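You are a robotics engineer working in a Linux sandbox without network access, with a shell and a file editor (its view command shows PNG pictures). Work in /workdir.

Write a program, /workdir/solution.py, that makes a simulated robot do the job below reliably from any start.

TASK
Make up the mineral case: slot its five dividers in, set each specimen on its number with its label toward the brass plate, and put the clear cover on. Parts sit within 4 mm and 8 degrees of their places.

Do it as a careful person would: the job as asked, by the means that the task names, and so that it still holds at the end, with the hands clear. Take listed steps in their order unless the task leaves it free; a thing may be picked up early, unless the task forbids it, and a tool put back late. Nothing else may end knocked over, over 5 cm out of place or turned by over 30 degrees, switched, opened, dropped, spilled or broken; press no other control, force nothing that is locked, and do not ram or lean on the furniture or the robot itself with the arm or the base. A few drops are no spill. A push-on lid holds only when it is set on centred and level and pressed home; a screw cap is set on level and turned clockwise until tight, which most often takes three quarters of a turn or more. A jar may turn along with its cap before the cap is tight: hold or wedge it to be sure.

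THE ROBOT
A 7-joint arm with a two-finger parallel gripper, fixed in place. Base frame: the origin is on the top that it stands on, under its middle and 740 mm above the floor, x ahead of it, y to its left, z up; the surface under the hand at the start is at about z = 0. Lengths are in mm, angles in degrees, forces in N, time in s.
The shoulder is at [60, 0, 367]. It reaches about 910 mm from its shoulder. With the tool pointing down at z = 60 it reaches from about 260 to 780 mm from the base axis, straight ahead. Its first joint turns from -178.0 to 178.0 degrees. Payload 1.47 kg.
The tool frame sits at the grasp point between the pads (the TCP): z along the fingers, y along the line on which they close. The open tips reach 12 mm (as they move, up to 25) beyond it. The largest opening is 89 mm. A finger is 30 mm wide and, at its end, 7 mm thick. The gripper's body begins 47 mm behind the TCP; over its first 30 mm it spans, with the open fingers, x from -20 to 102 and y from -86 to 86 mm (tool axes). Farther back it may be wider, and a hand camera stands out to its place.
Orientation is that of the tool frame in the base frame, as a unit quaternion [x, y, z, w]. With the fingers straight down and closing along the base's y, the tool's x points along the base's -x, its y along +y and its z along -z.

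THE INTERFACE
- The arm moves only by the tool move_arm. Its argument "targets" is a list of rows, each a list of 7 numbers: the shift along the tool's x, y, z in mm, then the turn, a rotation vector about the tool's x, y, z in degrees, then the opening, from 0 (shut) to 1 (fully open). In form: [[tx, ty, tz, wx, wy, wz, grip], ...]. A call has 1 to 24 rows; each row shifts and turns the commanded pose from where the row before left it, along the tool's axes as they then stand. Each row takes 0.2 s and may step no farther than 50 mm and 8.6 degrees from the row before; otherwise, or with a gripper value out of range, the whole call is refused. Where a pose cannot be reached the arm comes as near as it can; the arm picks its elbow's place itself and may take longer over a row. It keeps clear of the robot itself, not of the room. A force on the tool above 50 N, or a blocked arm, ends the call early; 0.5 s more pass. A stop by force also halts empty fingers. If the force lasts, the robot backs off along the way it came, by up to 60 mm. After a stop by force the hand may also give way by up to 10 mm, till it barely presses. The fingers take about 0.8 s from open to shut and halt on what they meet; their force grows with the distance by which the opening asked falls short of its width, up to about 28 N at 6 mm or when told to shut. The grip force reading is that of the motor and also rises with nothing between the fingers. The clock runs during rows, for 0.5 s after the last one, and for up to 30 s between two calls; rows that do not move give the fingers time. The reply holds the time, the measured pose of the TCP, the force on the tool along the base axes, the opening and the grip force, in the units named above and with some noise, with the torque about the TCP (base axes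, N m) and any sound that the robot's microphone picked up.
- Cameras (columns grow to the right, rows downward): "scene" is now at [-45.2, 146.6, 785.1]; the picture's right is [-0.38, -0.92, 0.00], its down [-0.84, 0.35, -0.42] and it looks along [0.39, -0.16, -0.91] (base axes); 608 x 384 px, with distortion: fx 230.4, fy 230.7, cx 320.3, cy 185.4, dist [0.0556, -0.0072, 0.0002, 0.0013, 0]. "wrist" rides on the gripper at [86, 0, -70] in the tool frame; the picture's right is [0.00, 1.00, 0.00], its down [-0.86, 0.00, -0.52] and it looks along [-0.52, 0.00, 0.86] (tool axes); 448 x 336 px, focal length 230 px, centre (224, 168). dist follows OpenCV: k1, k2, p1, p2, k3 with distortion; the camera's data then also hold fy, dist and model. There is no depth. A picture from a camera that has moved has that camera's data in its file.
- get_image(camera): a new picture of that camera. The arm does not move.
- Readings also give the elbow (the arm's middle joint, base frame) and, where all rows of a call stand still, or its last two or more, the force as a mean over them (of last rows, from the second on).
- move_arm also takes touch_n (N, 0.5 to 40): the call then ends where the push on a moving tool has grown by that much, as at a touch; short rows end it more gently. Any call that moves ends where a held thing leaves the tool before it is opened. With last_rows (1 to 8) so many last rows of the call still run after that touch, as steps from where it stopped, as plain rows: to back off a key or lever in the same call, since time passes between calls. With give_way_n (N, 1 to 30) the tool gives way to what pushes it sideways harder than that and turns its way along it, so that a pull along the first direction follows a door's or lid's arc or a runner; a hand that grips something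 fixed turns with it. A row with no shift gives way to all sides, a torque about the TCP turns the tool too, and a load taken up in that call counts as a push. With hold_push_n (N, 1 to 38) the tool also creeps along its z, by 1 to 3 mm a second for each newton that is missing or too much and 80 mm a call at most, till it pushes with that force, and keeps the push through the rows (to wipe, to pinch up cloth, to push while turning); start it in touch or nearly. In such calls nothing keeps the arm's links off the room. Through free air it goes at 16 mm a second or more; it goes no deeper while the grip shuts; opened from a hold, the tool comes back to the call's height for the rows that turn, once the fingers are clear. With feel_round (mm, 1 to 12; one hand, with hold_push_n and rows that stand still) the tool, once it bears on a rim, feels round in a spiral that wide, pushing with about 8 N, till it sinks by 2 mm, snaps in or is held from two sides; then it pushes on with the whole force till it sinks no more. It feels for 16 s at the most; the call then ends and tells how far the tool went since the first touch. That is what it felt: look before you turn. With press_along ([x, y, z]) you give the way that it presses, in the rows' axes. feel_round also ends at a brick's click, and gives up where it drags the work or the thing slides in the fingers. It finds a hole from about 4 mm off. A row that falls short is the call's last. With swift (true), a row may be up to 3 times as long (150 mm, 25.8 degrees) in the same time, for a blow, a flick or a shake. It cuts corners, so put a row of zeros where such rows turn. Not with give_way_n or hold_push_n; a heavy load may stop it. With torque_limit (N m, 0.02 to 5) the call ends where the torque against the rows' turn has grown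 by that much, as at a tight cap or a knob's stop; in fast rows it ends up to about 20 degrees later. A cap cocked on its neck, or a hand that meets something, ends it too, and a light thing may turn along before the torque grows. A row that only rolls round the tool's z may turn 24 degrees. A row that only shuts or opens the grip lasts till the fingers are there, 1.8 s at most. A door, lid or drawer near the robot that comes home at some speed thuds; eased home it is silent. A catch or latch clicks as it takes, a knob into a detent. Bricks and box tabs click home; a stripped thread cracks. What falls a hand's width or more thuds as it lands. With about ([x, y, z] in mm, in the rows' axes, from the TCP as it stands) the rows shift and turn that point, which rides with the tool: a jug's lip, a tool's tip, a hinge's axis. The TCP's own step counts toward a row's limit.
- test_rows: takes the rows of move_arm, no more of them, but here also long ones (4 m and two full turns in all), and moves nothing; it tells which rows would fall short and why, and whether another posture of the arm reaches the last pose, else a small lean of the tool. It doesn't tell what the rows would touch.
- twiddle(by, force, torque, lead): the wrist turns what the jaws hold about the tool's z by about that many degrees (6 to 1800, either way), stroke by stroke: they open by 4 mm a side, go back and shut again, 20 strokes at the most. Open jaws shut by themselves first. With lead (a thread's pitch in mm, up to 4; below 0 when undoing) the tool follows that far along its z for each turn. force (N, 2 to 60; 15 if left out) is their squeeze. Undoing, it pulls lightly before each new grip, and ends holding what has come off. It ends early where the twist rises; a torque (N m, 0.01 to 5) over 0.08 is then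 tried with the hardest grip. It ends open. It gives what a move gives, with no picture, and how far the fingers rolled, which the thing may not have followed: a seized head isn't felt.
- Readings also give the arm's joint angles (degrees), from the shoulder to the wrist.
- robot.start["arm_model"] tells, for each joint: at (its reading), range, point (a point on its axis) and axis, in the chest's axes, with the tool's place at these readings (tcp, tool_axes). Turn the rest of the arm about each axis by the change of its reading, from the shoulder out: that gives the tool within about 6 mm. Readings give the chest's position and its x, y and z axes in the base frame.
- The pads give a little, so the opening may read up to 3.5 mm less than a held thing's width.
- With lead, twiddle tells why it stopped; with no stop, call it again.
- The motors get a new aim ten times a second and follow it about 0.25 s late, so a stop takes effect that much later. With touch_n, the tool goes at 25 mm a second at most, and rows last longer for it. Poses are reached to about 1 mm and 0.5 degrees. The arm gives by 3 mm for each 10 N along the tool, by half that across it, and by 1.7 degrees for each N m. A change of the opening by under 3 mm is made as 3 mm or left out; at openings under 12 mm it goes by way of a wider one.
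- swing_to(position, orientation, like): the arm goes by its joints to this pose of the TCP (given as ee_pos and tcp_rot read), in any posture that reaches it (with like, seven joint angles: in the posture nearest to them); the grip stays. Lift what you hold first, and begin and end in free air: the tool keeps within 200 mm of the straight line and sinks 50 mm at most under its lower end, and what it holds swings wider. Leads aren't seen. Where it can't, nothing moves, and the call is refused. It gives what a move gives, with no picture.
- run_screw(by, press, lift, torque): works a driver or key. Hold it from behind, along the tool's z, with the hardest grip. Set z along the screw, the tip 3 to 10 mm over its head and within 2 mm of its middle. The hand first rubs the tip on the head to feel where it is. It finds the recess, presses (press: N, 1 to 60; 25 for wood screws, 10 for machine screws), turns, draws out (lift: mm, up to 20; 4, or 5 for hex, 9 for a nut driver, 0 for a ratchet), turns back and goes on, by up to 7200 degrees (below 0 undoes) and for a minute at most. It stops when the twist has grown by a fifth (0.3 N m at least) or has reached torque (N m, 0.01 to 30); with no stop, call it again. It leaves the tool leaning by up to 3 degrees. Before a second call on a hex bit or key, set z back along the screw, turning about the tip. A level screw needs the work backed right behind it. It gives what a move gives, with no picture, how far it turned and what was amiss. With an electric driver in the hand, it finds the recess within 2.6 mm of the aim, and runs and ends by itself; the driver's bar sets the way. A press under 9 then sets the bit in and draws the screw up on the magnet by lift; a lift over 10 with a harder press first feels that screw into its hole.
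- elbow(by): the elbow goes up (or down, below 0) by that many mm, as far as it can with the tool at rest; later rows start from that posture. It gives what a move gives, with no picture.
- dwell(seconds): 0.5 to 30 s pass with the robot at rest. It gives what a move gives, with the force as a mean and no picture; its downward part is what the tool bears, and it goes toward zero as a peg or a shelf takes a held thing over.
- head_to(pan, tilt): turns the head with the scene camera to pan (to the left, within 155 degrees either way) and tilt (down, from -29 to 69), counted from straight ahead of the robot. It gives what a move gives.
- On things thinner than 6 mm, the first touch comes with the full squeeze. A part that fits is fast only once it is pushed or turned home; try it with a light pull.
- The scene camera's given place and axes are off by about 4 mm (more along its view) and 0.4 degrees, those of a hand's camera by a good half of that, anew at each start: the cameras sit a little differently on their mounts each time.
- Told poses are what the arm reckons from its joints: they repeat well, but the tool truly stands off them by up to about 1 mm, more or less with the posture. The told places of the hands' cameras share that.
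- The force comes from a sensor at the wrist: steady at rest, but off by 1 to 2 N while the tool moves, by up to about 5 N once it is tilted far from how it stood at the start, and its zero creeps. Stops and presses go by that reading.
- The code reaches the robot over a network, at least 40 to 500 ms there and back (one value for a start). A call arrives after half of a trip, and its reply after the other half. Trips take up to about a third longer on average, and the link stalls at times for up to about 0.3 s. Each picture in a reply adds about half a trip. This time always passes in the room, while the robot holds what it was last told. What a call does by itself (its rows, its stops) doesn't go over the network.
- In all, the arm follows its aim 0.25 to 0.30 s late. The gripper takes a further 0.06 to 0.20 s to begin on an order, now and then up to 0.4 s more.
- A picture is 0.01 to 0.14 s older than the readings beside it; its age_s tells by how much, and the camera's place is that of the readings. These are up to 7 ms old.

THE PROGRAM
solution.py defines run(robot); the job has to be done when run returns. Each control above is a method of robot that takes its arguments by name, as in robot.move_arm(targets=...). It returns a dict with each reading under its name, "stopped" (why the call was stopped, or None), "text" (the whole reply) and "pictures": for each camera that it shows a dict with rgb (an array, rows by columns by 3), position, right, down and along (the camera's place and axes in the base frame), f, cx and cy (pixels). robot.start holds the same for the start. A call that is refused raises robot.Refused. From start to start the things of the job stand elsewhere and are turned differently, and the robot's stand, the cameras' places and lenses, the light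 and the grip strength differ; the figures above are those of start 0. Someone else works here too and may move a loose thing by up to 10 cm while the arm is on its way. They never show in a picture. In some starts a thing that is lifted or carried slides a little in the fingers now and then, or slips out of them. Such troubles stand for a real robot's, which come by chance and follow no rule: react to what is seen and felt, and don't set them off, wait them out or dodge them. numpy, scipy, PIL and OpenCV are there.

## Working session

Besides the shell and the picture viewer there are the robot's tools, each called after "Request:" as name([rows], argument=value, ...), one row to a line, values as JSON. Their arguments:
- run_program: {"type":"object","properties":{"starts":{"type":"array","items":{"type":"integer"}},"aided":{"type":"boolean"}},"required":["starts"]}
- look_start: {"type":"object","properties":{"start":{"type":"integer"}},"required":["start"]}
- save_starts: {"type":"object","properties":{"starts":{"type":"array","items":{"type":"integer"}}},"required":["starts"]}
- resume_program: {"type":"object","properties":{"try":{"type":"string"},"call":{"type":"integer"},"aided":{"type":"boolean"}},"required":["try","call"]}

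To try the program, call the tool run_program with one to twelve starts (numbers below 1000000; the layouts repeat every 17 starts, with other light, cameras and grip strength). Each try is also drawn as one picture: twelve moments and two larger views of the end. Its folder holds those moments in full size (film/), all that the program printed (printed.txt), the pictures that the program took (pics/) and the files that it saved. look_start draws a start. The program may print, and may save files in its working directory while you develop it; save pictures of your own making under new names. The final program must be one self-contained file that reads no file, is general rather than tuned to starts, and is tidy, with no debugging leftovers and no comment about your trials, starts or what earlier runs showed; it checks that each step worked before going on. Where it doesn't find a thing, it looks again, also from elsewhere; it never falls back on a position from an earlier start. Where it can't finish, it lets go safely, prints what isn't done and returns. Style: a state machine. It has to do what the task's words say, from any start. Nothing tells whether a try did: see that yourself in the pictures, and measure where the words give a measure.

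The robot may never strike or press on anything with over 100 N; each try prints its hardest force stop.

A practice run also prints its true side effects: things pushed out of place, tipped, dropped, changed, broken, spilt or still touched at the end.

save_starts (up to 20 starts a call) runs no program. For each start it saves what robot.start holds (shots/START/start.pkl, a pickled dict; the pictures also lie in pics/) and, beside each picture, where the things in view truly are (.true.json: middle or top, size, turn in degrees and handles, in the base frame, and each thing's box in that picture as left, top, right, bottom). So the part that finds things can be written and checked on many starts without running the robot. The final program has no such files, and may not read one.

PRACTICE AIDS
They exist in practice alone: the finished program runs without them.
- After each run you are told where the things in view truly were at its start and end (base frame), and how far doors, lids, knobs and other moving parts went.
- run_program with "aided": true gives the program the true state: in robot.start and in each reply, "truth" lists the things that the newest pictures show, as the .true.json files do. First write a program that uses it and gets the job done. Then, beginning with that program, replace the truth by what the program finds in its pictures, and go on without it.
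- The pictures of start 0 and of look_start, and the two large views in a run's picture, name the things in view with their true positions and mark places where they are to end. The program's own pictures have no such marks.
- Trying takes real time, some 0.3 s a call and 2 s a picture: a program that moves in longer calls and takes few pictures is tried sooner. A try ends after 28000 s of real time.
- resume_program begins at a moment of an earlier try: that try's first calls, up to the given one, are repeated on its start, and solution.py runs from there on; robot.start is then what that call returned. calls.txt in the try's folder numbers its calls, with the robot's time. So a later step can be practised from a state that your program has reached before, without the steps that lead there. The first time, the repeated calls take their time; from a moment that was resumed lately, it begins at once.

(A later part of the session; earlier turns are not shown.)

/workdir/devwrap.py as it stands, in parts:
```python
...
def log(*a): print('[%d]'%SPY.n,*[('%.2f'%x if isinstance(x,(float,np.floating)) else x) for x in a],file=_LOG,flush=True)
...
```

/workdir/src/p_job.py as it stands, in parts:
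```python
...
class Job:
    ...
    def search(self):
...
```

Request:
run_program(starts=[104,105,109,110,111,112,114,115,116,117,118], aided=true)

```text
start 104: the program ran to its end; ended at 624 s after 406 calls; force stops 0; side effects: none; picture: runs/025_start104/film.png
truly, at the start (base frame, mm): mineral case middle [211.0, 354.0, 8.0], turned -86.0 degrees; short divider middle [390.0, 343.0, 8.0], turned 1.0 degrees; short divider middle [400.0, 399.0, 8.0], turned 7.0 degrees; short divider middle [403.0, 290.0, 8.0], turned -1.0 degrees; short divider middle [410.0, 202.0, 8.0], turned -4.0 degrees; long divider middle [309.0, 343.0, 8.0], turned -91.0 degrees; talc specimen middle [374.0, 143.0, 17.0], turned -90.0 degrees; gypsum specimen middle [503.0, 551.0, 17.0], turned -13.0 degrees; calcite specimen middle [253.0, -93.0, 16.0], turned 178.0 degrees; fluorite specimen middle [251.0, 544.0, 16.0], turned -149.0 degrees; apatite specimen middle [85.0, 740.0, 17.0], turned -131.0 degrees; feldspar specimen middle [171.0, 118.0, 17.0], turned -77.0 degrees; quartz specimen middle [233.0, 638.0, 18.0], turned -7.0 degrees; topaz specimen middle [326.0, 666.0, 18.0], turned -56.0 degrees; corundum specimen middle [187.0, 783.0, 17.0], turned -84.0 degrees; diamond specimen middle [407.0, 484.0, 16.0], turned -170.0 degrees
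truly, at the end (base frame, mm): mineral case middle [211.0, 355.0, 8.0], turned -86.0 degrees; short divider middle [215.0, 380.0, 14.0], turned 4.0 degrees; short divider middle [212.0, 427.0, 14.0], turned 4.0 degrees; short divider middle [218.0, 331.0, 14.0], turned 4.0 degrees; short divider middle [222.0, 284.0, 14.0], turned 4.0 degrees; long divider middle [217.0, 355.0, 14.0], turned -86.0 degrees; talc specimen middle [235.0, 453.0, 23.0], turned -85.0 degrees; gypsum specimen middle [238.0, 404.0, 23.0], turned -87.0 degrees; calcite specimen middle [241.0, 358.0, 22.0], turned -86.0 degrees; fluorite specimen middle [244.0, 309.0, 22.0], turned -86.0 degrees; apatite specimen middle [247.0, 261.0, 23.0], turned -86.0 degrees; feldspar specimen middle [188.0, 450.0, 23.0], turned -86.0 degrees; quartz specimen middle [191.0, 402.0, 24.0], turned -86.0 degrees; topaz specimen middle [194.0, 355.0, 24.0], turned -85.0 degrees; corundum specimen middle [197.0, 307.0, 23.0], turned -86.0 degrees; diamond specimen middle [200.0, 258.0, 22.0], turned -85.0 degrees

start 105: the program ran to its end; ended at 699 s after 389 calls; force stops 0; side effects: none; picture: runs/025_start105/film.png
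truly, at the start (base frame, mm): mineral case middle [267.0, 138.0, 3.0], turned -101.0 degrees; short divider middle [433.0, 280.0, 3.0], turned -42.0 degrees; short divider middle [445.0, 91.0, 3.0], turned -14.0 degrees; short divider middle [481.0, 157.0, 3.0], turned -26.0 degrees; short divider middle [425.0, -63.0, 3.0], turned -13.0 degrees; long divider middle [367.0, 111.0, 3.0], turned -102.0 degrees; talc specimen middle [323.0, -94.0, 12.0], turned 119.0 degrees; gypsum specimen middle [507.0, 583.0, 12.0], turned 155.0 degrees; fluorite specimen middle [543.0, 292.0, 10.0], turned 113.0 degrees; apatite specimen middle [271.0, 384.0, 12.0], turned -4.0 degrees; feldspar specimen middle [249.0, -57.0, 12.0], turned -116.0 degrees; quartz specimen middle [165.0, 349.0, 13.0], turned -11.0 degrees; topaz specimen middle [349.0, 457.0, 12.0], turned 95.0 degrees; corundum specimen middle [522.0, 217.0, 11.0], turned 19.0 degrees; diamond specimen middle [492.0, 429.0, 10.0], turned 105.0 degrees; case cover middle [369.0, -297.0, 26.0], turned -113.0 degrees
truly, at the end (base frame, mm): mineral case middle [267.0, 138.0, 3.0], turned -102.0 degrees; short divider middle [287.0, 207.0, 8.0], turned -12.0 degrees; short divider middle [278.0, 160.0, 8.0], turned -12.0 degrees; short divider middle [268.0, 113.0, 8.0], turned -11.0 degrees; short divider middle [259.0, 66.0, 8.0], turned -11.0 degrees; long divider middle [273.0, 136.0, 8.0], turned -102.0 degrees; talc specimen middle [315.0, 227.0, 18.0], turned -101.0 degrees; gypsum specimen middle [307.0, 179.0, 18.0], turned -101.0 degrees; calcite specimen middle [297.0, 132.0, 16.0], turned -101.0 degrees; fluorite specimen middle [287.0, 84.0, 16.0], turned -101.0 degrees; apatite specimen middle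 [278.0, 37.0, 18.0], turned -102.0 degrees; feldspar specimen middle [270.0, 236.0, 18.0], turned -102.0 degrees; quartz specimen middle [259.0, 188.0, 19.0], turned -102.0 degrees; topaz specimen middle [250.0, 141.0, 18.0], turned -102.0 degrees; corundum specimen middle [241.0, 94.0, 17.0], turned -102.0 degrees; diamond specimen middle [232.0, 48.0, 16.0], turned -102.0 degrees

start 109: the program ran to its end; ended at 699 s after 458 calls; force stops 0; side effects: none; picture: runs/025_start109/film.png
truly, at the start (base frame, mm): mineral case middle [312.0, 36.0, 5.0], turned -145.0 degrees; short divider middle [513.0, -32.0, 5.0], turned -31.0 degrees; short divider middle [471.0, -96.0, 5.0], turned -41.0 degrees; short divider middle [361.0, -197.0, 5.0], turned -55.0 degrees; short divider middle [377.0, -144.0, 5.0], turned -67.0 degrees; long divider middle [489.0, 42.0, 5.0], turned -133.0 degrees; gypsum specimen middle [579.0, 36.0, 14.0], turned -103.0 degrees; fluorite specimen middle [461.0, 268.0, 13.0], turned -140.0 degrees; apatite specimen middle [637.0, 117.0, 14.0], turned -175.0 degrees; feldspar specimen middle [174.0, -110.0, 14.0], turned -13.0 degrees; quartz specimen middle [483.0, 355.0, 15.0], turned -28.0 degrees; topaz specimen middle [578.0, 269.0, 15.0], turned -74.0 degrees; corundum specimen middle [768.0, -73.0, 14.0], turned -115.0 degrees; diamond specimen middle [736.0, 161.0, 13.0], turned -24.0 degrees; case cover middle [226.0, -321.0, 29.0], turned -140.0 degrees
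truly, at the end (base frame, mm): mineral case middle [313.0, 35.0, 5.0], turned -144.0 degrees; short divider middle [375.0, 72.0, 11.0], turned -54.0 degrees; short divider middle [297.0, 16.0, 11.0], turned -54.0 degrees; short divider middle [258.0, -12.0, 11.0], turned -54.0 degrees; short divider middle [336.0, 44.0, 11.0], turned -54.0 degrees; long divider middle [317.0, 30.0, 11.0], turned -144.0 degrees; talc specimen middle [409.0, 67.0, 20.0], turned -145.0 degrees; gypsum specimen middle [370.0, 39.0, 20.0], turned -144.0 degrees; calcite specimen middle [330.0, 9.0, 19.0], turned -144.0 degrees; fluorite specimen middle [292.0, -18.0, 19.0], turned -145.0 degrees; apatite specimen middle [253.0, -46.0, 20.0], turned -145.0 degrees; feldspar specimen middle [380.0, 105.0, 20.0], turned -144.0 degrees; quartz specimen middle [341.0, 78.0, 21.0], turned -145.0 degrees; topaz specimen middle [302.0, 49.0, 21.0], turned -144.0 degrees; corundum specimen middle [263.0, 20.0, 20.0], turned -145.0 degrees; diamond specimen middle [224.0, -7.0, 19.0], turned -145.0 degrees

start 110: the program ran to its end; ended at 752 s after 516 calls; force stops 0; side effects: none; picture: runs/025_start110/film.png
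truly, at the start (base frame, mm): mineral case middle [284.0, -132.0, 0.0], turned -169.0 degrees; short divider middle [531.0, -247.0, 0.0], turned -52.0 degrees; short divider middle [415.0, -307.0, 0.0], turned -48.0 degrees; short divider middle [300.0, -350.0, 0.0], turned -113.0 degrees; short divider middle [250.0, -331.0, 0.0], turned -83.0 degrees; long divider middle [346.0, -236.0, 0.0], turned -172.0 degrees; talc specimen middle [81.0, -215.0, 9.0], turned -169.0 degrees; gypsum specimen middle [727.0, -63.0, 9.0], turned 168.0 degrees; calcite specimen middle [-177.0, -116.0, 8.0], turned -175.0 degrees; fluorite specimen middle [459.0, 72.0, 8.0], turned -150.0 degrees; apatite specimen middle [812.0, -191.0, 9.0], turned -156.0 degrees; feldspar specimen middle [21.0, -148.0, 9.0], turned 134.0 degrees; quartz specimen middle [661.0, -166.0, 10.0], turned 168.0 degrees; topaz specimen middle [607.0, -347.0, 10.0], turned 106.0 degrees; corundum specimen middle [657.0, 41.0, 9.0], turned 15.0 degrees; diamond specimen middle [482.0, -161.0, 7.0], turned 125.0 degrees
truly, at the end (base frame, mm): mineral case middle [317.0, -63.0, 0.0], turned -169.0 degrees; short divider middle [341.0, -65.0, 6.0], turned -79.0 degrees; short divider middle [388.0, -56.0, 6.0], turned -79.0 degrees; short divider middle [246.0, -82.0, 6.0], turned -79.0 degrees; short divider middle [294.0, -74.0, 6.0], turned 101.0 degrees; long divider middle [317.0, -69.0, 6.0], turned -169.0 degrees; talc specimen middle [418.0, -76.0, 15.0], turned -169.0 degrees; gypsum specimen middle [371.0, -84.0, 15.0], turned -169.0 degrees; calcite specimen middle [-180.0, -116.0, 8.0], turned -174.0 degrees; fluorite specimen middle [459.0, 72.0, 8.0], turned -150.0 degrees; apatite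 specimen middle [812.0, -191.0, 9.0], turned -156.0 degrees; feldspar specimen middle [21.0, -148.0, 9.0], turned 134.0 degrees; quartz specimen middle [661.0, -166.0, 10.0], turned 168.0 degrees; topaz specimen middle [607.0, -347.0, 10.0], turned 106.0 degrees; corundum specimen middle [657.0, 41.0, 9.0], turned 15.0 degrees; diamond specimen middle [482.0, -161.0, 7.0], turned 125.0 degrees

start 111: the program ran to its end; ended at 1066 s after 677 calls; force stops 0; side effects: none; picture: runs/025_start111/film.png
truly, at the start (base frame, mm): mineral case middle [370.0, -215.0, 6.0], turned 167.0 degrees; short divider middle [460.0, -452.0, 5.0], turned -116.0 degrees; short divider middle [411.0, -426.0, 5.0], turned -83.0 degrees; short divider middle [342.0, -443.0, 5.0], turned -107.0 degrees; short divider middle [296.0, -413.0, 5.0], turned -105.0 degrees; long divider middle [362.0, -347.0, 5.0], turned 172.0 degrees; talc specimen middle [170.0, -189.0, 15.0], turned -151.0 degrees; gypsum specimen middle [643.0, -457.0, 15.0], turned -70.0 degrees; calcite specimen middle [0.0, -179.0, 13.0], turned -6.0 degrees; fluorite specimen middle [706.0, -181.0, 13.0], turned -6.0 degrees; apatite specimen middle [771.0, -321.0, 15.0], turned 175.0 degrees; feldspar specimen middle [83.0, -222.0, 15.0], turned -115.0 degrees; quartz specimen middle [618.0, -574.0, 16.0], turned -78.0 degrees; topaz specimen middle [611.0, -267.0, 15.0], turned 177.0 degrees; corundum specimen middle [573.0, -177.0, 14.0], turned -84.0 degrees; diamond specimen middle [610.0, -379.0, 13.0], turned -162.0 degrees
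truly, at the end (base frame, mm): mineral case middle [369.0, -215.0, 6.0], turned 167.0 degrees; short divider middle [298.0, -204.0, 11.0], turned -103.0 degrees; short divider middle [438.0, -237.0, 11.0], turned -103.0 degrees; short divider middle [344.0, -215.0, 11.0], turned -103.0 degrees; short divider middle [391.0, -226.0, 11.0], turned -103.0 degrees; long divider middle [368.0, -221.0, 11.0], turned 167.0 degrees; talc specimen middle [455.0, -267.0, 21.0], turned 167.0 degrees; gypsum specimen middle [407.0, -255.0, 21.0], turned 167.0 degrees; calcite specimen middle [361.0, -245.0, 19.0], turned 168.0 degrees; fluorite specimen middle [315.0, -233.0, 19.0], turned 166.0 degrees; apatite specimen middle [268.0, -222.0, 21.0], turned 166.0 degrees; feldspar specimen middle [467.0, -220.0, 21.0], turned 166.0 degrees; quartz specimen middle [420.0, -207.0, 22.0], turned 166.0 degrees; topaz specimen middle [373.0, -197.0, 21.0], turned 167.0 degrees; corundum specimen middle [325.0, -187.0, 20.0], turned 166.0 degrees; diamond specimen middle [279.0, -174.0, 19.0], turned 167.0 degrees

start 112: the program ran to its end; ended at 433 s after 217 calls; force stops 0; side effects: none; picture: runs/025_start112/film.png
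truly, at the start (base frame, mm): mineral case middle [334.0, 63.0, 4.0], turned -138.0 degrees; short divider middle [550.0, -34.0, 3.0], turned -43.0 degrees; short divider middle [510.0, -77.0, 3.0], turned -43.0 degrees; short divider middle [470.0, -122.0, 3.0], turned -43.0 degrees; short divider middle [430.0, -165.0, 3.0], turned -43.0 degrees; long divider middle [396.0, -41.0, 3.0], turned -132.0 degrees; talc specimen middle [247.0, -127.0, 12.0], turned 52.0 degrees; gypsum specimen middle [641.0, 266.0, 12.0], turned -129.0 degrees; fluorite specimen middle [449.0, 301.0, 11.0], turned 37.0 degrees; apatite specimen middle [548.0, 103.0, 12.0], turned 5.0 degrees; feldspar specimen middle [165.0, -47.0, 12.0], turned 133.0 degrees; quartz specimen middle [516.0, 369.0, 13.0], turned 146.0 degrees; topaz specimen middle [620.0, 36.0, 13.0], turned 19.0 degrees; corundum specimen middle [568.0, 192.0, 12.0], turned 136.0 degrees; diamond specimen middle [751.0, 192.0, 11.0], turned -157.0 degrees; case cover middle [269.0, -322.0, 27.0], turned -117.0 degrees
truly, at the end (base frame, mm): mineral case middle [334.0, 63.0, 4.0], turned -138.0 degrees; short divider middle [550.0, -34.0, 3.0], turned -43.0 degrees; short divider middle [510.0, -77.0, 3.0], turned -43.0 degrees; short divider middle [470.0, -122.0, 3.0], turned -43.0 degrees; short divider middle [430.0, -165.0, 3.0], turned -43.0 degrees; long divider middle [396.0, -41.0, 3.0], turned -132.0 degrees; talc specimen middle [247.0, -127.0, 12.0], turned 52.0 degrees; gypsum specimen middle [641.0, 266.0, 12.0], turned -129.0 degrees; fluorite specimen middle [449.0, 301.0, 11.0], turned 37.0 degrees; apatite specimen middle [548.0, 103.0, 12.0], turned 5.0 degrees; feldspar specimen middle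 [165.0, -47.0, 12.0], turned 133.0 degrees; quartz specimen middle [516.0, 369.0, 13.0], turned 146.0 degrees; topaz specimen middle [620.0, 36.0, 13.0], turned 19.0 degrees; corundum specimen middle [568.0, 192.0, 12.0], turned 136.0 degrees; diamond specimen middle [751.0, 192.0, 11.0], turned -157.0 degrees; case cover middle [269.0, -322.0, 27.0], turned -117.0 degrees

start 114: the program ran to its end; ended at 641 s after 405 calls; force stops 0; side effects: none; picture: runs/025_start114/film.png
truly, at the start (base frame, mm): mineral case middle [197.0, 220.0, 9.0], turned -82.0 degrees; short divider middle [389.0, 324.0, 8.0], turned 6.0 degrees; short divider middle [386.0, 283.0, 8.0], turned -3.0 degrees; short divider middle [401.0, 228.0, 8.0], turned 6.0 degrees; short divider middle [357.0, 112.0, 8.0], turned -12.0 degrees; long divider middle [302.0, 299.0, 8.0], turned -85.0 degrees; talc specimen middle [409.0, 56.0, 18.0], turned -49.0 degrees; gypsum specimen middle [139.0, 618.0, 18.0], turned 25.0 degrees; calcite specimen middle [324.0, 48.0, 16.0], turned 97.0 degrees; fluorite specimen middle [311.0, 693.0, 16.0], turned 60.0 degrees; apatite specimen middle [203.0, 428.0, 18.0], turned 46.0 degrees; feldspar specimen middle [182.0, -127.0, 18.0], turned -165.0 degrees; quartz specimen middle [41.0, 622.0, 19.0], turned -68.0 degrees; topaz specimen middle [402.0, 593.0, 18.0], turned -147.0 degrees; corundum specimen middle [370.0, 464.0, 17.0], turned -57.0 degrees; diamond specimen middle [288.0, 773.0, 16.0], turned 62.0 degrees
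truly, at the end (base frame, mm): mineral case middle [197.0, 221.0, 9.0], turned -82.0 degrees; short divider middle [213.0, 151.0, 14.0], turned 8.0 degrees; short divider middle [193.0, 293.0, 14.0], turned 8.0 degrees; short divider middle [200.0, 245.0, 14.0], turned 8.0 degrees; short divider middle [206.0, 198.0, 14.0], turned 8.0 degrees; long divider middle [203.0, 222.0, 14.0], turned -82.0 degrees; talc specimen middle [214.0, 320.0, 24.0], turned -82.0 degrees; gypsum specimen middle [220.0, 273.0, 24.0], turned -81.0 degrees; calcite specimen middle [227.0, 225.0, 22.0], turned -82.0 degrees; fluorite specimen middle [234.0, 177.0, 22.0], turned -81.0 degrees; apatite specimen middle [240.0, 130.0, 24.0], turned -82.0 degrees; feldspar specimen middle [167.0, 313.0, 24.0], turned -83.0 degrees; quartz specimen middle [173.0, 265.0, 25.0], turned -82.0 degrees; topaz specimen middle [179.0, 219.0, 24.0], turned -81.0 degrees; corundum specimen middle [186.0, 171.0, 23.0], turned -82.0 degrees; diamond specimen middle [194.0, 123.0, 22.0], turned -82.0 degrees

start 115: the program ran to its end; ended at 652 s after 439 calls; force stops 0; side effects: none; picture: runs/025_start115/film.png
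truly, at the start (base frame, mm): mineral case middle [297.0, -159.0, 3.0], turned -53.0 degrees; short divider middle [322.0, 57.0, 2.0], turned 19.0 degrees; short divider middle [439.0, 42.0, 2.0], turned 65.0 degrees; short divider middle [470.0, -53.0, 2.0], turned 44.0 degrees; short divider middle [538.0, -171.0, 2.0], turned 30.0 degrees; long divider middle [396.0, -100.0, 2.0], turned -59.0 degrees; talc specimen middle [366.0, -346.0, 12.0], turned 21.0 degrees; gypsum specimen middle [305.0, 344.0, 12.0], turned 165.0 degrees; calcite specimen middle [545.0, -450.0, 10.0], turned 51.0 degrees; fluorite specimen middle [212.0, 256.0, 10.0], turned -94.0 degrees; apatite specimen middle [164.0, -9.0, 12.0], turned -69.0 degrees; feldspar specimen middle [427.0, -438.0, 12.0], turned 47.0 degrees; quartz specimen middle [406.0, 102.0, 13.0], turned -144.0 degrees; topaz specimen middle [332.0, 203.0, 12.0], turned 95.0 degrees; corundum specimen middle [456.0, 187.0, 11.0], turned 156.0 degrees; case cover middle [614.0, -316.0, 26.0], turned -59.0 degrees
truly, at the end (base frame, mm): mineral case middle [297.0, -159.0, 3.0], turned -53.0 degrees; short divider middle [259.0, -98.0, 8.0], turned 37.0 degrees; short divider middle [345.0, -213.0, 8.0], turned 37.0 degrees; short divider middle [288.0, -136.0, 8.0], turned 37.0 degrees; short divider middle [316.0, -174.0, 8.0], turned 37.0 degrees; long divider middle [302.0, -155.0, 8.0], turned -53.0 degrees; talc specimen middle [264.0, -64.0, 18.0], turned -54.0 degrees; gypsum specimen middle [292.0, -103.0, 18.0], turned -53.0 degrees; calcite specimen middle [322.0, -142.0, 16.0], turned -53.0 degrees; fluorite specimen middle [349.0, -179.0, 16.0], turned -53.0 degrees; apatite specimen middle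 [379.0, -217.0, 18.0], turned -53.0 degrees; feldspar specimen middle [224.0, -93.0, 18.0], turned -53.0 degrees; quartz specimen middle [254.0, -131.0, 19.0], turned -53.0 degrees; topaz specimen middle [283.0, -169.0, 18.0], turned -53.0 degrees; corundum specimen middle [311.0, -208.0, 17.0], turned -53.0 degrees; diamond specimen middle [341.0, -247.0, 16.0], turned -52.0 degrees

start 116: the program ran to its end; ended at 664 s after 393 calls; force stops 0; side effects: none; picture: runs/025_start116/film.png
truly, at the start (base frame, mm): mineral case middle [211.0, -139.0, 8.0], turned -122.0 degrees; short divider middle [349.0, -11.0, 7.0], turned -23.0 degrees; short divider middle [342.0, -244.0, 7.0], turned -37.0 degrees; short divider middle [356.0, -203.0, 7.0], turned -7.0 degrees; short divider middle [311.0, -300.0, 7.0], turned -27.0 degrees; long divider middle [277.0, -213.0, 7.0], turned -120.0 degrees; talc specimen middle [92.0, -389.0, 17.0], turned 12.0 degrees; gypsum specimen middle [584.0, 180.0, 17.0], turned -128.0 degrees; calcite specimen middle [-106.0, -389.0, 15.0], turned -95.0 degrees; fluorite specimen middle [356.0, 217.0, 15.0], turned -59.0 degrees; apatite specimen middle [450.0, 51.0, 17.0], turned 112.0 degrees; feldspar specimen middle [248.0, -381.0, 17.0], turned 101.0 degrees; quartz specimen middle [289.0, 75.0, 18.0], turned -129.0 degrees; topaz specimen middle [598.0, 4.0, 17.0], turned 4.0 degrees; corundum specimen middle [426.0, -123.0, 16.0], turned -131.0 degrees; diamond specimen middle [454.0, 195.0, 15.0], turned -57.0 degrees
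truly, at the end (base frame, mm): mineral case middle [210.0, -139.0, 8.0], turned -122.0 degrees; short divider middle [255.0, -81.0, 13.0], turned -32.0 degrees; short divider middle [203.0, -163.0, 13.0], turned 148.0 degrees; short divider middle [229.0, -122.0, 13.0], turned -32.0 degrees; short divider middle [178.0, -203.0, 13.0], turned -32.0 degrees; long divider middle [216.0, -142.0, 13.0], turned -122.0 degrees; talc specimen middle [287.0, -75.0, 23.0], turned -122.0 degrees; gypsum specimen middle [262.0, -115.0, 23.0], turned -123.0 degrees; calcite specimen middle [236.0, -155.0, 21.0], turned -123.0 degrees; fluorite specimen middle [211.0, -196.0, 21.0], turned -122.0 degrees; apatite specimen middle [185.0, -236.0, 23.0], turned -122.0 degrees; feldspar specimen middle [247.0, -48.0, 23.0], turned -122.0 degrees; quartz specimen middle [222.0, -89.0, 24.0], turned -122.0 degrees; topaz specimen middle [196.0, -130.0, 23.0], turned -121.0 degrees; corundum specimen middle [170.0, -171.0, 22.0], turned -122.0 degrees; diamond specimen middle [144.0, -211.0, 21.0], turned -121.0 degrees

start 117: the program ran to its end; ended at 717 s after 402 calls; force stops 0; side effects: none; picture: runs/025_start117/film.png
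truly, at the start (base frame, mm): mineral case middle [377.0, 165.0, 2.0], turned 161.0 degrees; short divider middle [559.0, -29.0, 2.0], turned -31.0 degrees; short divider middle [593.0, 32.0, 2.0], turned -18.0 degrees; short divider middle [507.0, -76.0, 2.0], turned -60.0 degrees; short divider middle [412.0, -173.0, 2.0], turned -56.0 degrees; long divider middle [442.0, -24.0, 2.0], turned -130.0 degrees; gypsum specimen middle [655.0, 262.0, 11.0], turned -37.0 degrees; calcite specimen middle [307.0, -158.0, 10.0], turned 123.0 degrees; fluorite specimen middle [292.0, -6.0, 10.0], turned -40.0 degrees; apatite specimen middle [621.0, 189.0, 11.0], turned 83.0 degrees; feldspar specimen middle [223.0, -67.0, 11.0], turned 5.0 degrees; quartz specimen middle [765.0, 335.0, 12.0], turned -33.0 degrees; topaz specimen middle [547.0, 268.0, 12.0], turned -163.0 degrees; corundum specimen middle [646.0, 68.0, 11.0], turned 142.0 degrees; diamond specimen middle [749.0, 185.0, 10.0], turned -89.0 degrees; case cover middle [319.0, -318.0, 26.0], turned 140.0 degrees
truly, at the end (base frame, mm): mineral case middle [377.0, 165.0, 2.0], turned 161.0 degrees; short divider middle [398.0, 151.0, 8.0], turned 72.0 degrees; short divider middle [444.0, 136.0, 8.0], turned 72.0 degrees; short divider middle [353.0, 167.0, 8.0], turned -108.0 degrees; short divider middle [307.0, 182.0, 8.0], turned 71.0 degrees; long divider middle [375.0, 159.0, 8.0], turned -18.0 degrees; talc specimen middle [459.0, 105.0, 17.0], turned 161.0 degrees; gypsum specimen middle [413.0, 120.0, 17.0], turned 162.0 degrees; calcite specimen middle [368.0, 135.0, 16.0], turned 162.0 degrees; fluorite specimen middle [322.0, 152.0, 16.0], turned 162.0 degrees; apatite specimen middle [276.0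, 166.0, 17.0], turned 162.0 degrees; feldspar specimen middle [474.0, 151.0, 17.0], turned 162.0 degrees; quartz specimen middle [429.0, 166.0, 18.0], turned 161.0 degrees; topaz specimen middle [383.0, 181.0, 18.0], turned 162.0 degrees; corundum specimen middle [337.0, 197.0, 17.0], turned 162.0 degrees; diamond specimen middle [292.0, 212.0, 16.0], turned 163.0 degrees

start 118: the program ran to its end; ended at 858 s after 459 calls; force stops 0; side effects: none; picture: runs/025_start118/film.png
truly, at the start (base frame, mm): mineral case middle [236.0, 275.0, 1.0], turned -88.0 degrees; short divider middle [450.0, 364.0, 1.0], turned -3.0 degrees; short divider middle [444.0, 282.0, 1.0], turned 4.0 degrees; short divider middle [434.0, 223.0, 1.0], turned 0.0 degrees; short divider middle [438.0, 184.0, 1.0], turned -3.0 degrees; long divider middle [351.0, 287.0, 1.0], turned -97.0 degrees; talc specimen middle [410.0, 126.0, 10.0], turned 131.0 degrees; gypsum specimen middle [289.0, 602.0, 10.0], turned -177.0 degrees; calcite specimen middle [127.0, -160.0, 9.0], turned -85.0 degrees; fluorite specimen middle [407.0, 548.0, 9.0], turned 91.0 degrees; apatite specimen middle [512.0, 515.0, 10.0], turned 56.0 degrees; feldspar specimen middle [290.0, 63.0, 10.0], turned 100.0 degrees; quartz specimen middle [439.0, 414.0, 11.0], turned 47.0 degrees; topaz specimen middle [490.0, 600.0, 11.0], turned -112.0 degrees; corundum specimen middle [313.0, 461.0, 10.0], turned 146.0 degrees; diamond specimen middle [226.0, 727.0, 9.0], turned 63.0 degrees
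truly, at the end (base frame, mm): mineral case middle [237.0, 275.0, 1.0], turned -88.0 degrees; short divider middle [240.0, 347.0, 7.0], turned 3.0 degrees; short divider middle [242.0, 299.0, 7.0], turned 2.0 degrees; short divider middle [244.0, 251.0, 7.0], turned 3.0 degrees; short divider middle [246.0, 203.0, 7.0], turned 3.0 degrees; long divider middle [243.0, 275.0, 7.0], turned -88.0 degrees; talc specimen middle [264.0, 371.0, 16.0], turned -87.0 degrees; gypsum specimen middle [265.0, 324.0, 16.0], turned -88.0 degrees; calcite specimen middle [267.0, 275.0, 15.0], turned -87.0 degrees; fluorite specimen middle [270.0, 227.0, 15.0], turned -87.0 degrees; apatite specimen middle [271.0, 179.0, 16.0], turned -87.0 degrees; feldspar specimen middle [215.0, 369.0, 16.0], turned -87.0 degrees; quartz specimen middle [217.0, 322.0, 17.0], turned -88.0 degrees; topaz specimen middle [220.0, 274.0, 17.0], turned -87.0 degrees; corundum specimen middle [221.0, 226.0, 16.0], turned -87.0 degrees; diamond specimen middle [224.0, 177.0, 15.0], turned -87.0 degrees
```

```bash
cd /workdir; cat > ev.py <<'E'
import re,sys,glob
pat=re.compile("SETBACK|SLID|NOT IN|NO PLAN|no way|no route|refused|blocked|will not|Traceback|Error|touched|staged|found again|DONE|NOTE")
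for f in sorted(glob.glob('/workdir/runs/'+sys.argv[1]+'*/log.txt')):
    out=[];last=None;part=''
    for l in open(f):
        if '] plan' in l: part=re.sub(r'.*plan (specimen \d+ \(|a |the )?(\w+).*\n',r'\2',l)
        m=pat.search(l)
        if not m: continue
        k=m[0]; n=l.split(']')[0][1:]
        if k==last and k in('blocked','refused','no route'): out[-1]+='+'; continue
        last=k; rest=re.sub(' +',' ',l[m.end():].strip())
        if k=='SETBACK': rest='SLIP' if 'left the' in rest else rest[:45]; out.append(f'{n} {part} {rest}')
        elif k=='found again': out.append('found '+rest[:5])
        elif k in('DONE','NO PLAN','Error','NOTE'): out.append(f'{n} {k} {rest[:160]}')
        else: out.append(f'{n} {part} {k}')
    print('==',f.split('/')[-2],'; '.join(out))
E
python3 ev.py 025
```

```text
== 025_start104 60  no route+++++; 406 DONE ['the cover unseen']
== 025_start105 149 long blocked; 389 DONE ['the cover unseen']
== 025_start109 71  no route; 244 calcite the fingers shut on nothing [ -72.7 -197. 40.; found True ; 274 calcite staged; 344 feldspar refused+; 405 corundum SLID; 456 DONE ['the cover unseen']
== 025_start110 82  no route+++++; 240 short touched; 240 short the fingers met something [ 296.7 -358.9 26. ; found True ; 283 long blocked; 339 calcite it is gone [-170.4 -186. 58.7]; found True ; 354 calcite it is gone [-171.2 -185. 59.2]; found True ; 369 calcite it is gone [-170.1 -185.7 59.1]; found True ; 384 calcite it is gone [-170.8 -185.7 59.4]; found True ; 399 calcite it is gone [-170.4 -184.7 59.1]; found True ; 414 calcite it is gone [-170.9 -185.3 59.5]; found True ; 429 calcite it is gone [-170.9 -184.9 59.4]; found True ; 444 calcite it is gone [-170.3 -185.2 59. ]; found True ; 459 calcite it is gone [-171.2 -185. 58.5]; found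 True ; 474 calcite it is gone [-170.2 -185.4 58.8]; found True ; 493 calcite the fingers shut on nothing [-175.9 -139.6 33; found False
== 025_start111 134 short blocked+++; 232 calcite the fingers shut on nothing [ 0.9 -177.4 42.4; found True ; 247 calcite the fingers shut on nothing [ 1.7 -178.3 41.4; found True ; 262 calcite the fingers shut on nothing [ 1.9 -178.9 41.6; found True ; 277 calcite the fingers shut on nothing [ 1.9 -178.9 41.1; found True ; 292 calcite the fingers shut on nothing [ 3.4 -182.5 42.2; found True ; 307 calcite the fingers shut on nothing [ 3.4 -179. 41.2]; found True ; 322 calcite the fingers shut on nothing [ 4.7 -179.7 40.5; found True ; 337 calcite the fingers shut on nothing [ 6.8 -182. 42.2]; found True ; 352 calcite the fingers shut on nothing [ 8. -181.9 41.9]; found True ; 367 calcite the fingers shut on nothing [ 7.7 -180.9 43.5; found True ; 394 calcite staged; 394 calcite it does not stand where it was put [ 235.1 -3; found True ; 407 calcite it is not between the fingers [ 229.9 -402.7 ; found True ; 424 calcite SLID; 431 calcite blocked+++++++++++; 677 DONE ['the cover unseen']
== 025_start112 78  no route+++++++
== 025_start114 214 calcite refused; 359 diamond staged; 395 cover SLID; 404 DONE ['the cover unseen']
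== 025_start115 150 long SLIP; found True ; 211 gypsum SLIP; found True ; 228 gypsum SLIP; found True ; 346 quartz SLID; 439 DONE ['the cover unseen', ('a long divider', [0.1, -0.3, 0.4, -0.3, 0.0, 4.0])]
== 025_start116 54  no route+++++++++++; 188 gypsum it is gone [573.4 159.3 94. ]; found True ; 393 DONE ['the cover unseen']
== 025_start117 271 feldspar SLIP; found True ; 402 DONE ['the cover unseen']
== 025_start118 109 short SLID; 223 calcite the fingers shut on nothing [ 133.7 -163.2 35; 227 calcite no route; found True ; 234 calcite no route; 234 calcite no way; 235 calcite no route; 235 calcite no way; 236 calcite no route; 236 calcite no way; 256 calcite staged; 316 apatite staged; 459 DONE ['the cover unseen']
```

```bash
cd /workdir && wc -l src/*.py && ls runs | tail -30
```

```text
   203 src/a_geometry.py
   201 src/b_room.py
   132 src/c_see.py
   139 src/d_fit.py
    32 src/dev.py
   146 src/e_parts.py
   220 src/f_find.py
   209 src/g_plan.py
    63 src/kin.py
    84 src/m_arm.py
   317 src/n_scene.py
   299 src/p_job.py
  2045 total
014_start37
015_start35
015_start37
016_start35
016_start39
017_start102
017_start103
017_start104
017_start105
018_start102
019_start102
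019_start106
020_start102
021_start102
022_start102
023_start102
024_start103
024_start107
024_start108
025_start104
025_start105
025_start109
025_start110
025_start111
025_start112
025_start114
025_start115
025_start116
025_start117
025_start118
```

```bash
cd /workdir && cat src/p_job.py
```

```text
# ---------------------------------------------------------------- the job

ORDER = ('short', 'long', 'specimen', 'cover')
RIM = {'short': 13.0, 'long': 18.0, 'specimen': 18.0, 'cover': 13.0}     # heights over a seat at which a part may catch
HOME = {'short': 7.5, 'long': 5.0, 'specimen': 10.5, 'cover': 7.5}       # ... and below which it is in
NUDGES = ((0, 0), (1.2, 0), (-1.2, 0), (0, 1.1), (0, -1.1), (2.4, 0), (-2.4, 0), (0, 0),
          (1.4, 1.3), (-1.4, -1.3), (1.4, -1.3), (-1.4, 1.3), (3.6, 0), (-3.6, 0), (0, 2.3), (0, -2.3))
# How far a held part may be from where it was gripped, along and about the pads' width, the closing line and the upright.
SWAY = {'short': (0.3, 0.4, 0.3, 0.4, 0.4, 0.4), 'long': (0.3, 0.4, 0.3, 0.4, 0.3, 0.3),
        'specimen': (0.3, 0.7, 0.3, 0.7, 0.6, 1.2), 'cover': (0.5, 0.5, 0.5, 0.5, 0.5, 0.5)}
SLIDE = {'short': (0.8, 0.4, 3, 0.5, 3, 0.5), 'long': (0.8, 0.4, 3, 0.5, 3, 0.5),
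         'specimen': (0.8, 0.7, 2.5, 1.5, 3, 2), 'cover': (1, 0.7, 3, 1, 4, 3)}
SETTLE = {'short': (0.5, 1, 0.2, 0.2, 0.2, 2), 'long': (0.5, 1, 0.2, 0.2, 0.2, 1),
          'specimen': (1.5, 1.5, 0.5, 5, 1.5, 8), 'cover': (1.5, 1.5, 0.3, 0.3, 0.3, 1.5)}
MOST_SETBACKS = 12


class Job:
    """The state machine: each state is a method that returns the next one."""

    def __init__(self, robot):
        self.arm = Arm(robot)
        self.scene = Scene(self.arm)
        self.room = self.scene.room
        self.part = self.plan = self.hold = self.hint = None
        self.setbacks = 0

    def run(self, state=None):
        state = state or self.survey_room
        while state is not None:
            log('STATE', state.__name__, self.part or '')
            try:
                state = state()
            except Setback as setback:
                log('SETBACK', setback, self.arm.T[:3, 3])
                self.setbacks += 1
                state = self.recover if self.setbacks <= MOST_SETBACKS else None

    def survey_room(self):
        self.scene.measure_room()
        return self.survey_case

    def survey_case(self):
        self.scene.measure_case(self.scene.spot_case(self.scene.overviews))
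        log('cal', self.arm.mount[:3, 3], self.scene.case[:3, 3], yaw_of(self.scene.case), '%.4f' % self.scene.scale)
        return self.survey_parts

    def survey_parts(self):
        self.scene.find_parts()
        self.scene.expect_anything(False)
        return self.feel_table

    def feel_table(self):
        arm, room = self.arm, self.room
        arm.open_to(18)
        for spot in free_spots(room, Part('specimen', None), self.scene.case)[:4]:
            options = []
            for yaw in range(0, 360, 45):
                T = pose(tool_down(yaw), spot + tip_reach(arm.gap) * UP)
                if all_clear(room, [raised(T, 60), raised(T, 12)], arm.gap, 8):
                    best = room.posture([raised(T, 60), T], arm.q)
                    options += [(*best, T)] if best else []
            if options:
                _, q, T = min(options, key=lambda option: option[0])
                if arm.travel(room, q):
                    arm.feel(raised(T, 6), 4) or arm.feel(raised(T, -6), 2.5, 1.0)
                    felt = arm.T[2, 3] - tip_reach(arm.gap)
                    log('felt', felt, 'seen', room.table, arm.force, arm.gap)
                    arm.line(raised(T, 60))
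                    if abs(felt - room.table) < 4:
                        self.scene.calibrate(felt)
                        log('cal', self.arm.mount[:3, 3], self.scene.case[:3, 3], yaw_of(self.scene.case), '%.4f' % self.scene.scale)
                        log_parts(self.scene)
                        break
        return self.choose

    def choose(self):
        scene = self.scene
        log_state(self)
        self.part = None
        if scene.missing():
            return None
        waiting = [part for part in scene.parts if not part.seated]
        if not waiting:
            return self.finish
        kind = min((part.kind for part in waiting), key=ORDER.index)
        waiting = [part for part in waiting if part.kind == kind]
        if kind == 'short':
            slot = min(set(range(4)) - {part.number for part in scene.parts if part.kind == kind and part.seated})
            for part in waiting:
                part.number = slot
        for part in sorted(waiting, key=lambda part: (part.failures, part.number, apart(part.T, scene.seat(part)))):
            plan = make_plan(self.room, part, scene.seat(part), self.arm.q)
            if plan is not None:
                self.part, self.plan = part, plan
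                if plan.final:
                    plan.goal = inv(scene.case) @ plan.goal
                log('plan', part, self.plan.grip.name, self.plan.cost, self.plan.final)
                return self.approach
        log('NO PLAN', [(str(part), part.T[:2, 3]) for part in waiting])
        return None

    def approach(self):
        arm, scene, part = self.arm, self.scene, self.part
        arm.open_to(self.plan.grip.opening)
        if not arm.travel(self.room, self.plan.take.q):
            part.shunned.append(self.plan.grip.name)
            log('no way to the stand-off')
            return self.choose
        picture = arm.picture()
        fit = scene.fit(part, [picture], 2.0)
        log('  standoff', fit.quality, fit.count, fit.move, 'err', err(part, fit.T, True))
        if not fit.good:
            raise Setback('it is gone')
        self.way = [fit.T @ inv(part.T) @ T for T in self.plan.take.poses]
        scene.place(part, fit.T)
        return self.take

    def take(self):
        arm, scene, part, grip = self.arm, self.scene, self.part, self.plan.grip
        before, at, *lift = self.way
        if arm.feel(between(before, at, 0.8), 4) or arm.feel(at, 4):
            log('  touched on the way down', (inv(at) @ arm.T)[:3, 3], arm.force)
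            part.shunned.append(grip.name)
            raise Setback('the fingers met something')
        fit = scene.fit(part, [arm.picture()], 1.0)
        log('  between', fit.quality, fit.count, fit.move, 'err', err(part, fit.T, True))
        if fit.count >= 6 and fit.quality < 0.25:
            raise Setback('it is not between the fingers')
        arm.open_to(0)
        log('  closed', arm.gap, grip.width, arm.force, (inv(at) @ arm.T)[:3, 3])
        if abs(arm.gap - grip.width) > min(6, grip.width / 2):
            raise Setback('the fingers shut on nothing')
        picture = arm.picture()
        level = scene.fit(part, [picture], 1.0)
        turned = self.fit_held(part.T, picture, SETTLE)
        log('  on table', level.quality, level.count, level.move, 'turned', turned.quality, turned.move, 'err', err(part, level.T, True), 'or', err(part, turned.T, True))
        if max(level.quality, turned.quality) > 0.4:
            part.T = turned.T if turned.quality > level.quality + 0.16 else level.T
        self.hold = self.gripped = inv(part.T) @ arm.T
        self.held_gap = arm.gap
        del self.room.things[part]
        for T in lift:
            arm.line(T, 10)
        self.check_hold(arm.picture())
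        return self.carry

    def holding(self):
        return self.hold is not None and abs(self.arm.gap - self.held_gap) < min(4.0, self.held_gap / 2)

    def fit_held(self, guess, picture, spread):
        tool, part = self.arm.T, self.part
        pinch = upright(*apply(tool, (0, 0, tip_reach(self.arm.gap) - 7)), closing_yaw(tool))
        return Fit(self.scene.shapes[part.kind], guess, [picture], spread[part.kind], pinch, self.scene.hiders(part))

    def check_hold(self, picture):
        """Makes sure that the part is still in the fingers, and notes it if it has slid there."""
        if not self.holding():
            raise Setback('it has left the fingers')
        part, tool = self.part, self.arm.T
        steady, slid = (self.fit_held(tool @ inv(self.gripped), picture, spread) for spread in (SWAY, SLIDE))
        log('  hold', steady.quality, steady.count, steady.move, 'slid', slid.quality, slid.count, slid.move, 'gap', self.arm.gap, 'err', err(part, tool @ inv(self.gripped), True), 'then', err(part, steady.T, True), 'or', err(part, slid.T, True))
        if slid.quality > max(0.4, steady.quality + (0.08 if slid.move[2] < -1.5 else 0.18)):
            self.hold = self.gripped = inv(slid.T) @ tool
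            log('  SLID', slid.move, err(part, slid.T, True))
        elif steady.quality > 0.4:
            self.hold = inv(steady.T) @ tool
        self.scene.load = apply(inv(self.hold), part.underside())

    def goal(self):
        """Where the held part is to go."""
        return self.scene.case @ self.plan.goal if self.plan.final else self.plan.goal

    def carry(self):
        arm, scene, part, grip = self.arm, self.scene, self.part, self.plan.grip
        put = (reach_to_set(self.room, part, self.goal(), self.hold, grip, arm.q)
               or reach_to_set(self.room, part, self.goal(), grip.T, grip, arm.q))
        if put is None or not arm.travel(self.room, put.q, scene.load):
            log('no way to carry', put is None)
            return self.put_aside
        self.hover = put.poses[0][2, 3]
        return self.aim

    def sight(self):
        """Checks the held part and the case in one picture; returns whether the case is where it was."""
        picture = self.arm.picture()
        self.check_hold(picture)
        return not self.plan.final or self.scene.follow_case(picture, self.part, self.arm.T @ inv(self.hold))

    def aim(self):
        if self.sight():
            return self.set_down
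        if not self.scene.find_case():
            raise Setback('the case is gone')
        return self.carry

    def set_down(self):
        arm, part, plan = self.arm, self.part, self.plan
        rim = RIM[part.kind] if plan.final else 6
        for nudge in NUDGES:
            T = shifted(self.goal() @ self.hold, rot(2, closing_yaw(arm.T)) @ (*nudge, 0))
            arm.line(raised(T, arm.aim[2, 3] - T[2, 3]))
            for height, force, step in ((rim + 5, 4, 4.0), (rim - 4, 3, 0.8), (plan.final * plan.grip.early or -2.5, 4, 1.5)):
                if arm.feel(raised(T, height), force, step):
                    break
            short = arm.T[2, 3] - T[2, 3]
            log('  down', nudge, (inv(self.goal()) @ arm.T @ inv(self.hold))[:3, 3], arm.force, arm.gap)
            if not self.holding():
                raise Setback('it has left the fingers')
            if short < HOME[part.kind]:
                return self.let_go
            log_picture(self, 'blocked')
            arm.line(raised(arm.T, max(rim - short, 0) + 22), 10)
            self.sight()
        arm.line(raised(arm.T, self.hover - arm.T[2, 3]))
        log('it will not go in')
        return self.put_aside

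    def put_aside(self):
        """Chooses a free place on the bench for the held part, to take it afresh from there."""
        self.part.failures += 1
        if self.part.failures > 2:
            return None
        self.part.shunned.append(self.plan.grip.name)
        spot = next(resting_poses(self.room, self.part, self.hold, self.plan.grip, self.arm.T, self.arm.q), None)
        if spot is None:
            return None
        self.plan.goal, self.plan.final = spot, False
        return self.carry

    def let_go(self):
        arm, scene, part, plan = self.arm, self.scene, self.part, self.plan
        arm.open_to(plan.grip.release)
        self.hold = scene.load = None
        scene.place(part, self.goal())
        arm.line(raised(arm.T, self.hover - arm.T[2, 3]))
        picture = arm.picture()
        part.seated = plan.final
        if plan.final:
            scene.follow_case(picture)
            if scene.in_seat(part, picture) is False:
                log('NOT IN SEAT')
        else:
            fit = scene.fit(part, [picture], 2.0)
            log('  staged', fit.quality, fit.count, fit.move, 'err', err(part, fit.T, True))
            if not fit.good:
                raise Setback('it does not stand where it was put')
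            scene.place(part, fit.T)
        last = all(other.seated for other in scene.parts if other.kind == part.kind)
        return self.review if last and part.kind in ('long', 'specimen') else self.choose

    def review(self):
        scene = self.scene
        for turn in (90, 270):
            picture = scene.look(apply(scene.case, (0, 0, FLOOR)), 230, (25, 12, 38), yaw_of(scene.case) + turn + np.arange(-40, 41, 20))
            if picture is not None:
                scene.follow_case(picture)
                for part in scene.parts:
                    if part.seated:
                        scene.in_seat(part, picture)
        return self.choose

    def recover(self):
        arm, scene, part = self.arm, self.scene, self.part
        if part is None:
            return None
        if self.holding():
            arm.line(raised(arm.T, max(0, self.room.table + CARRY_HEIGHT - (arm.T @ inv(self.hold))[2, 3])))
            return self.carry
        if self.hold is not None:
            part.shunned.append(self.plan.grip.name)
        self.hold = scene.load = None
        self.hint = arm.T[:3, 3] * (1, 1, 0)
        if arm.gap < self.plan.grip.release:
            arm.open_to(self.plan.grip.release)
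        arm.line(backed(arm.T, max(0, self.room.table + 100 - arm.T[2, 3])))
        log_picture(self, 'lost')
        scene.forget(part)
        return self.search

    def search(self):
        scene = self.scene
        scene.expect_anything(True)
        self.arm.open_to(FULL_OPENING)
        found = scene.find_parts(self.hint, 0)
        scene.expect_anything(False)
        log('  found again', found, scene.parts[-1], scene.parts[-1].T[:3, 3], err(scene.parts[-1]))
        return self.choose

    def finish(self):
        self.scene.look(self.scene.case[:3, 3], 380)
        log('DONE', log_end(self.scene))
        return None


def run(robot):
    Job(robot).run()
```

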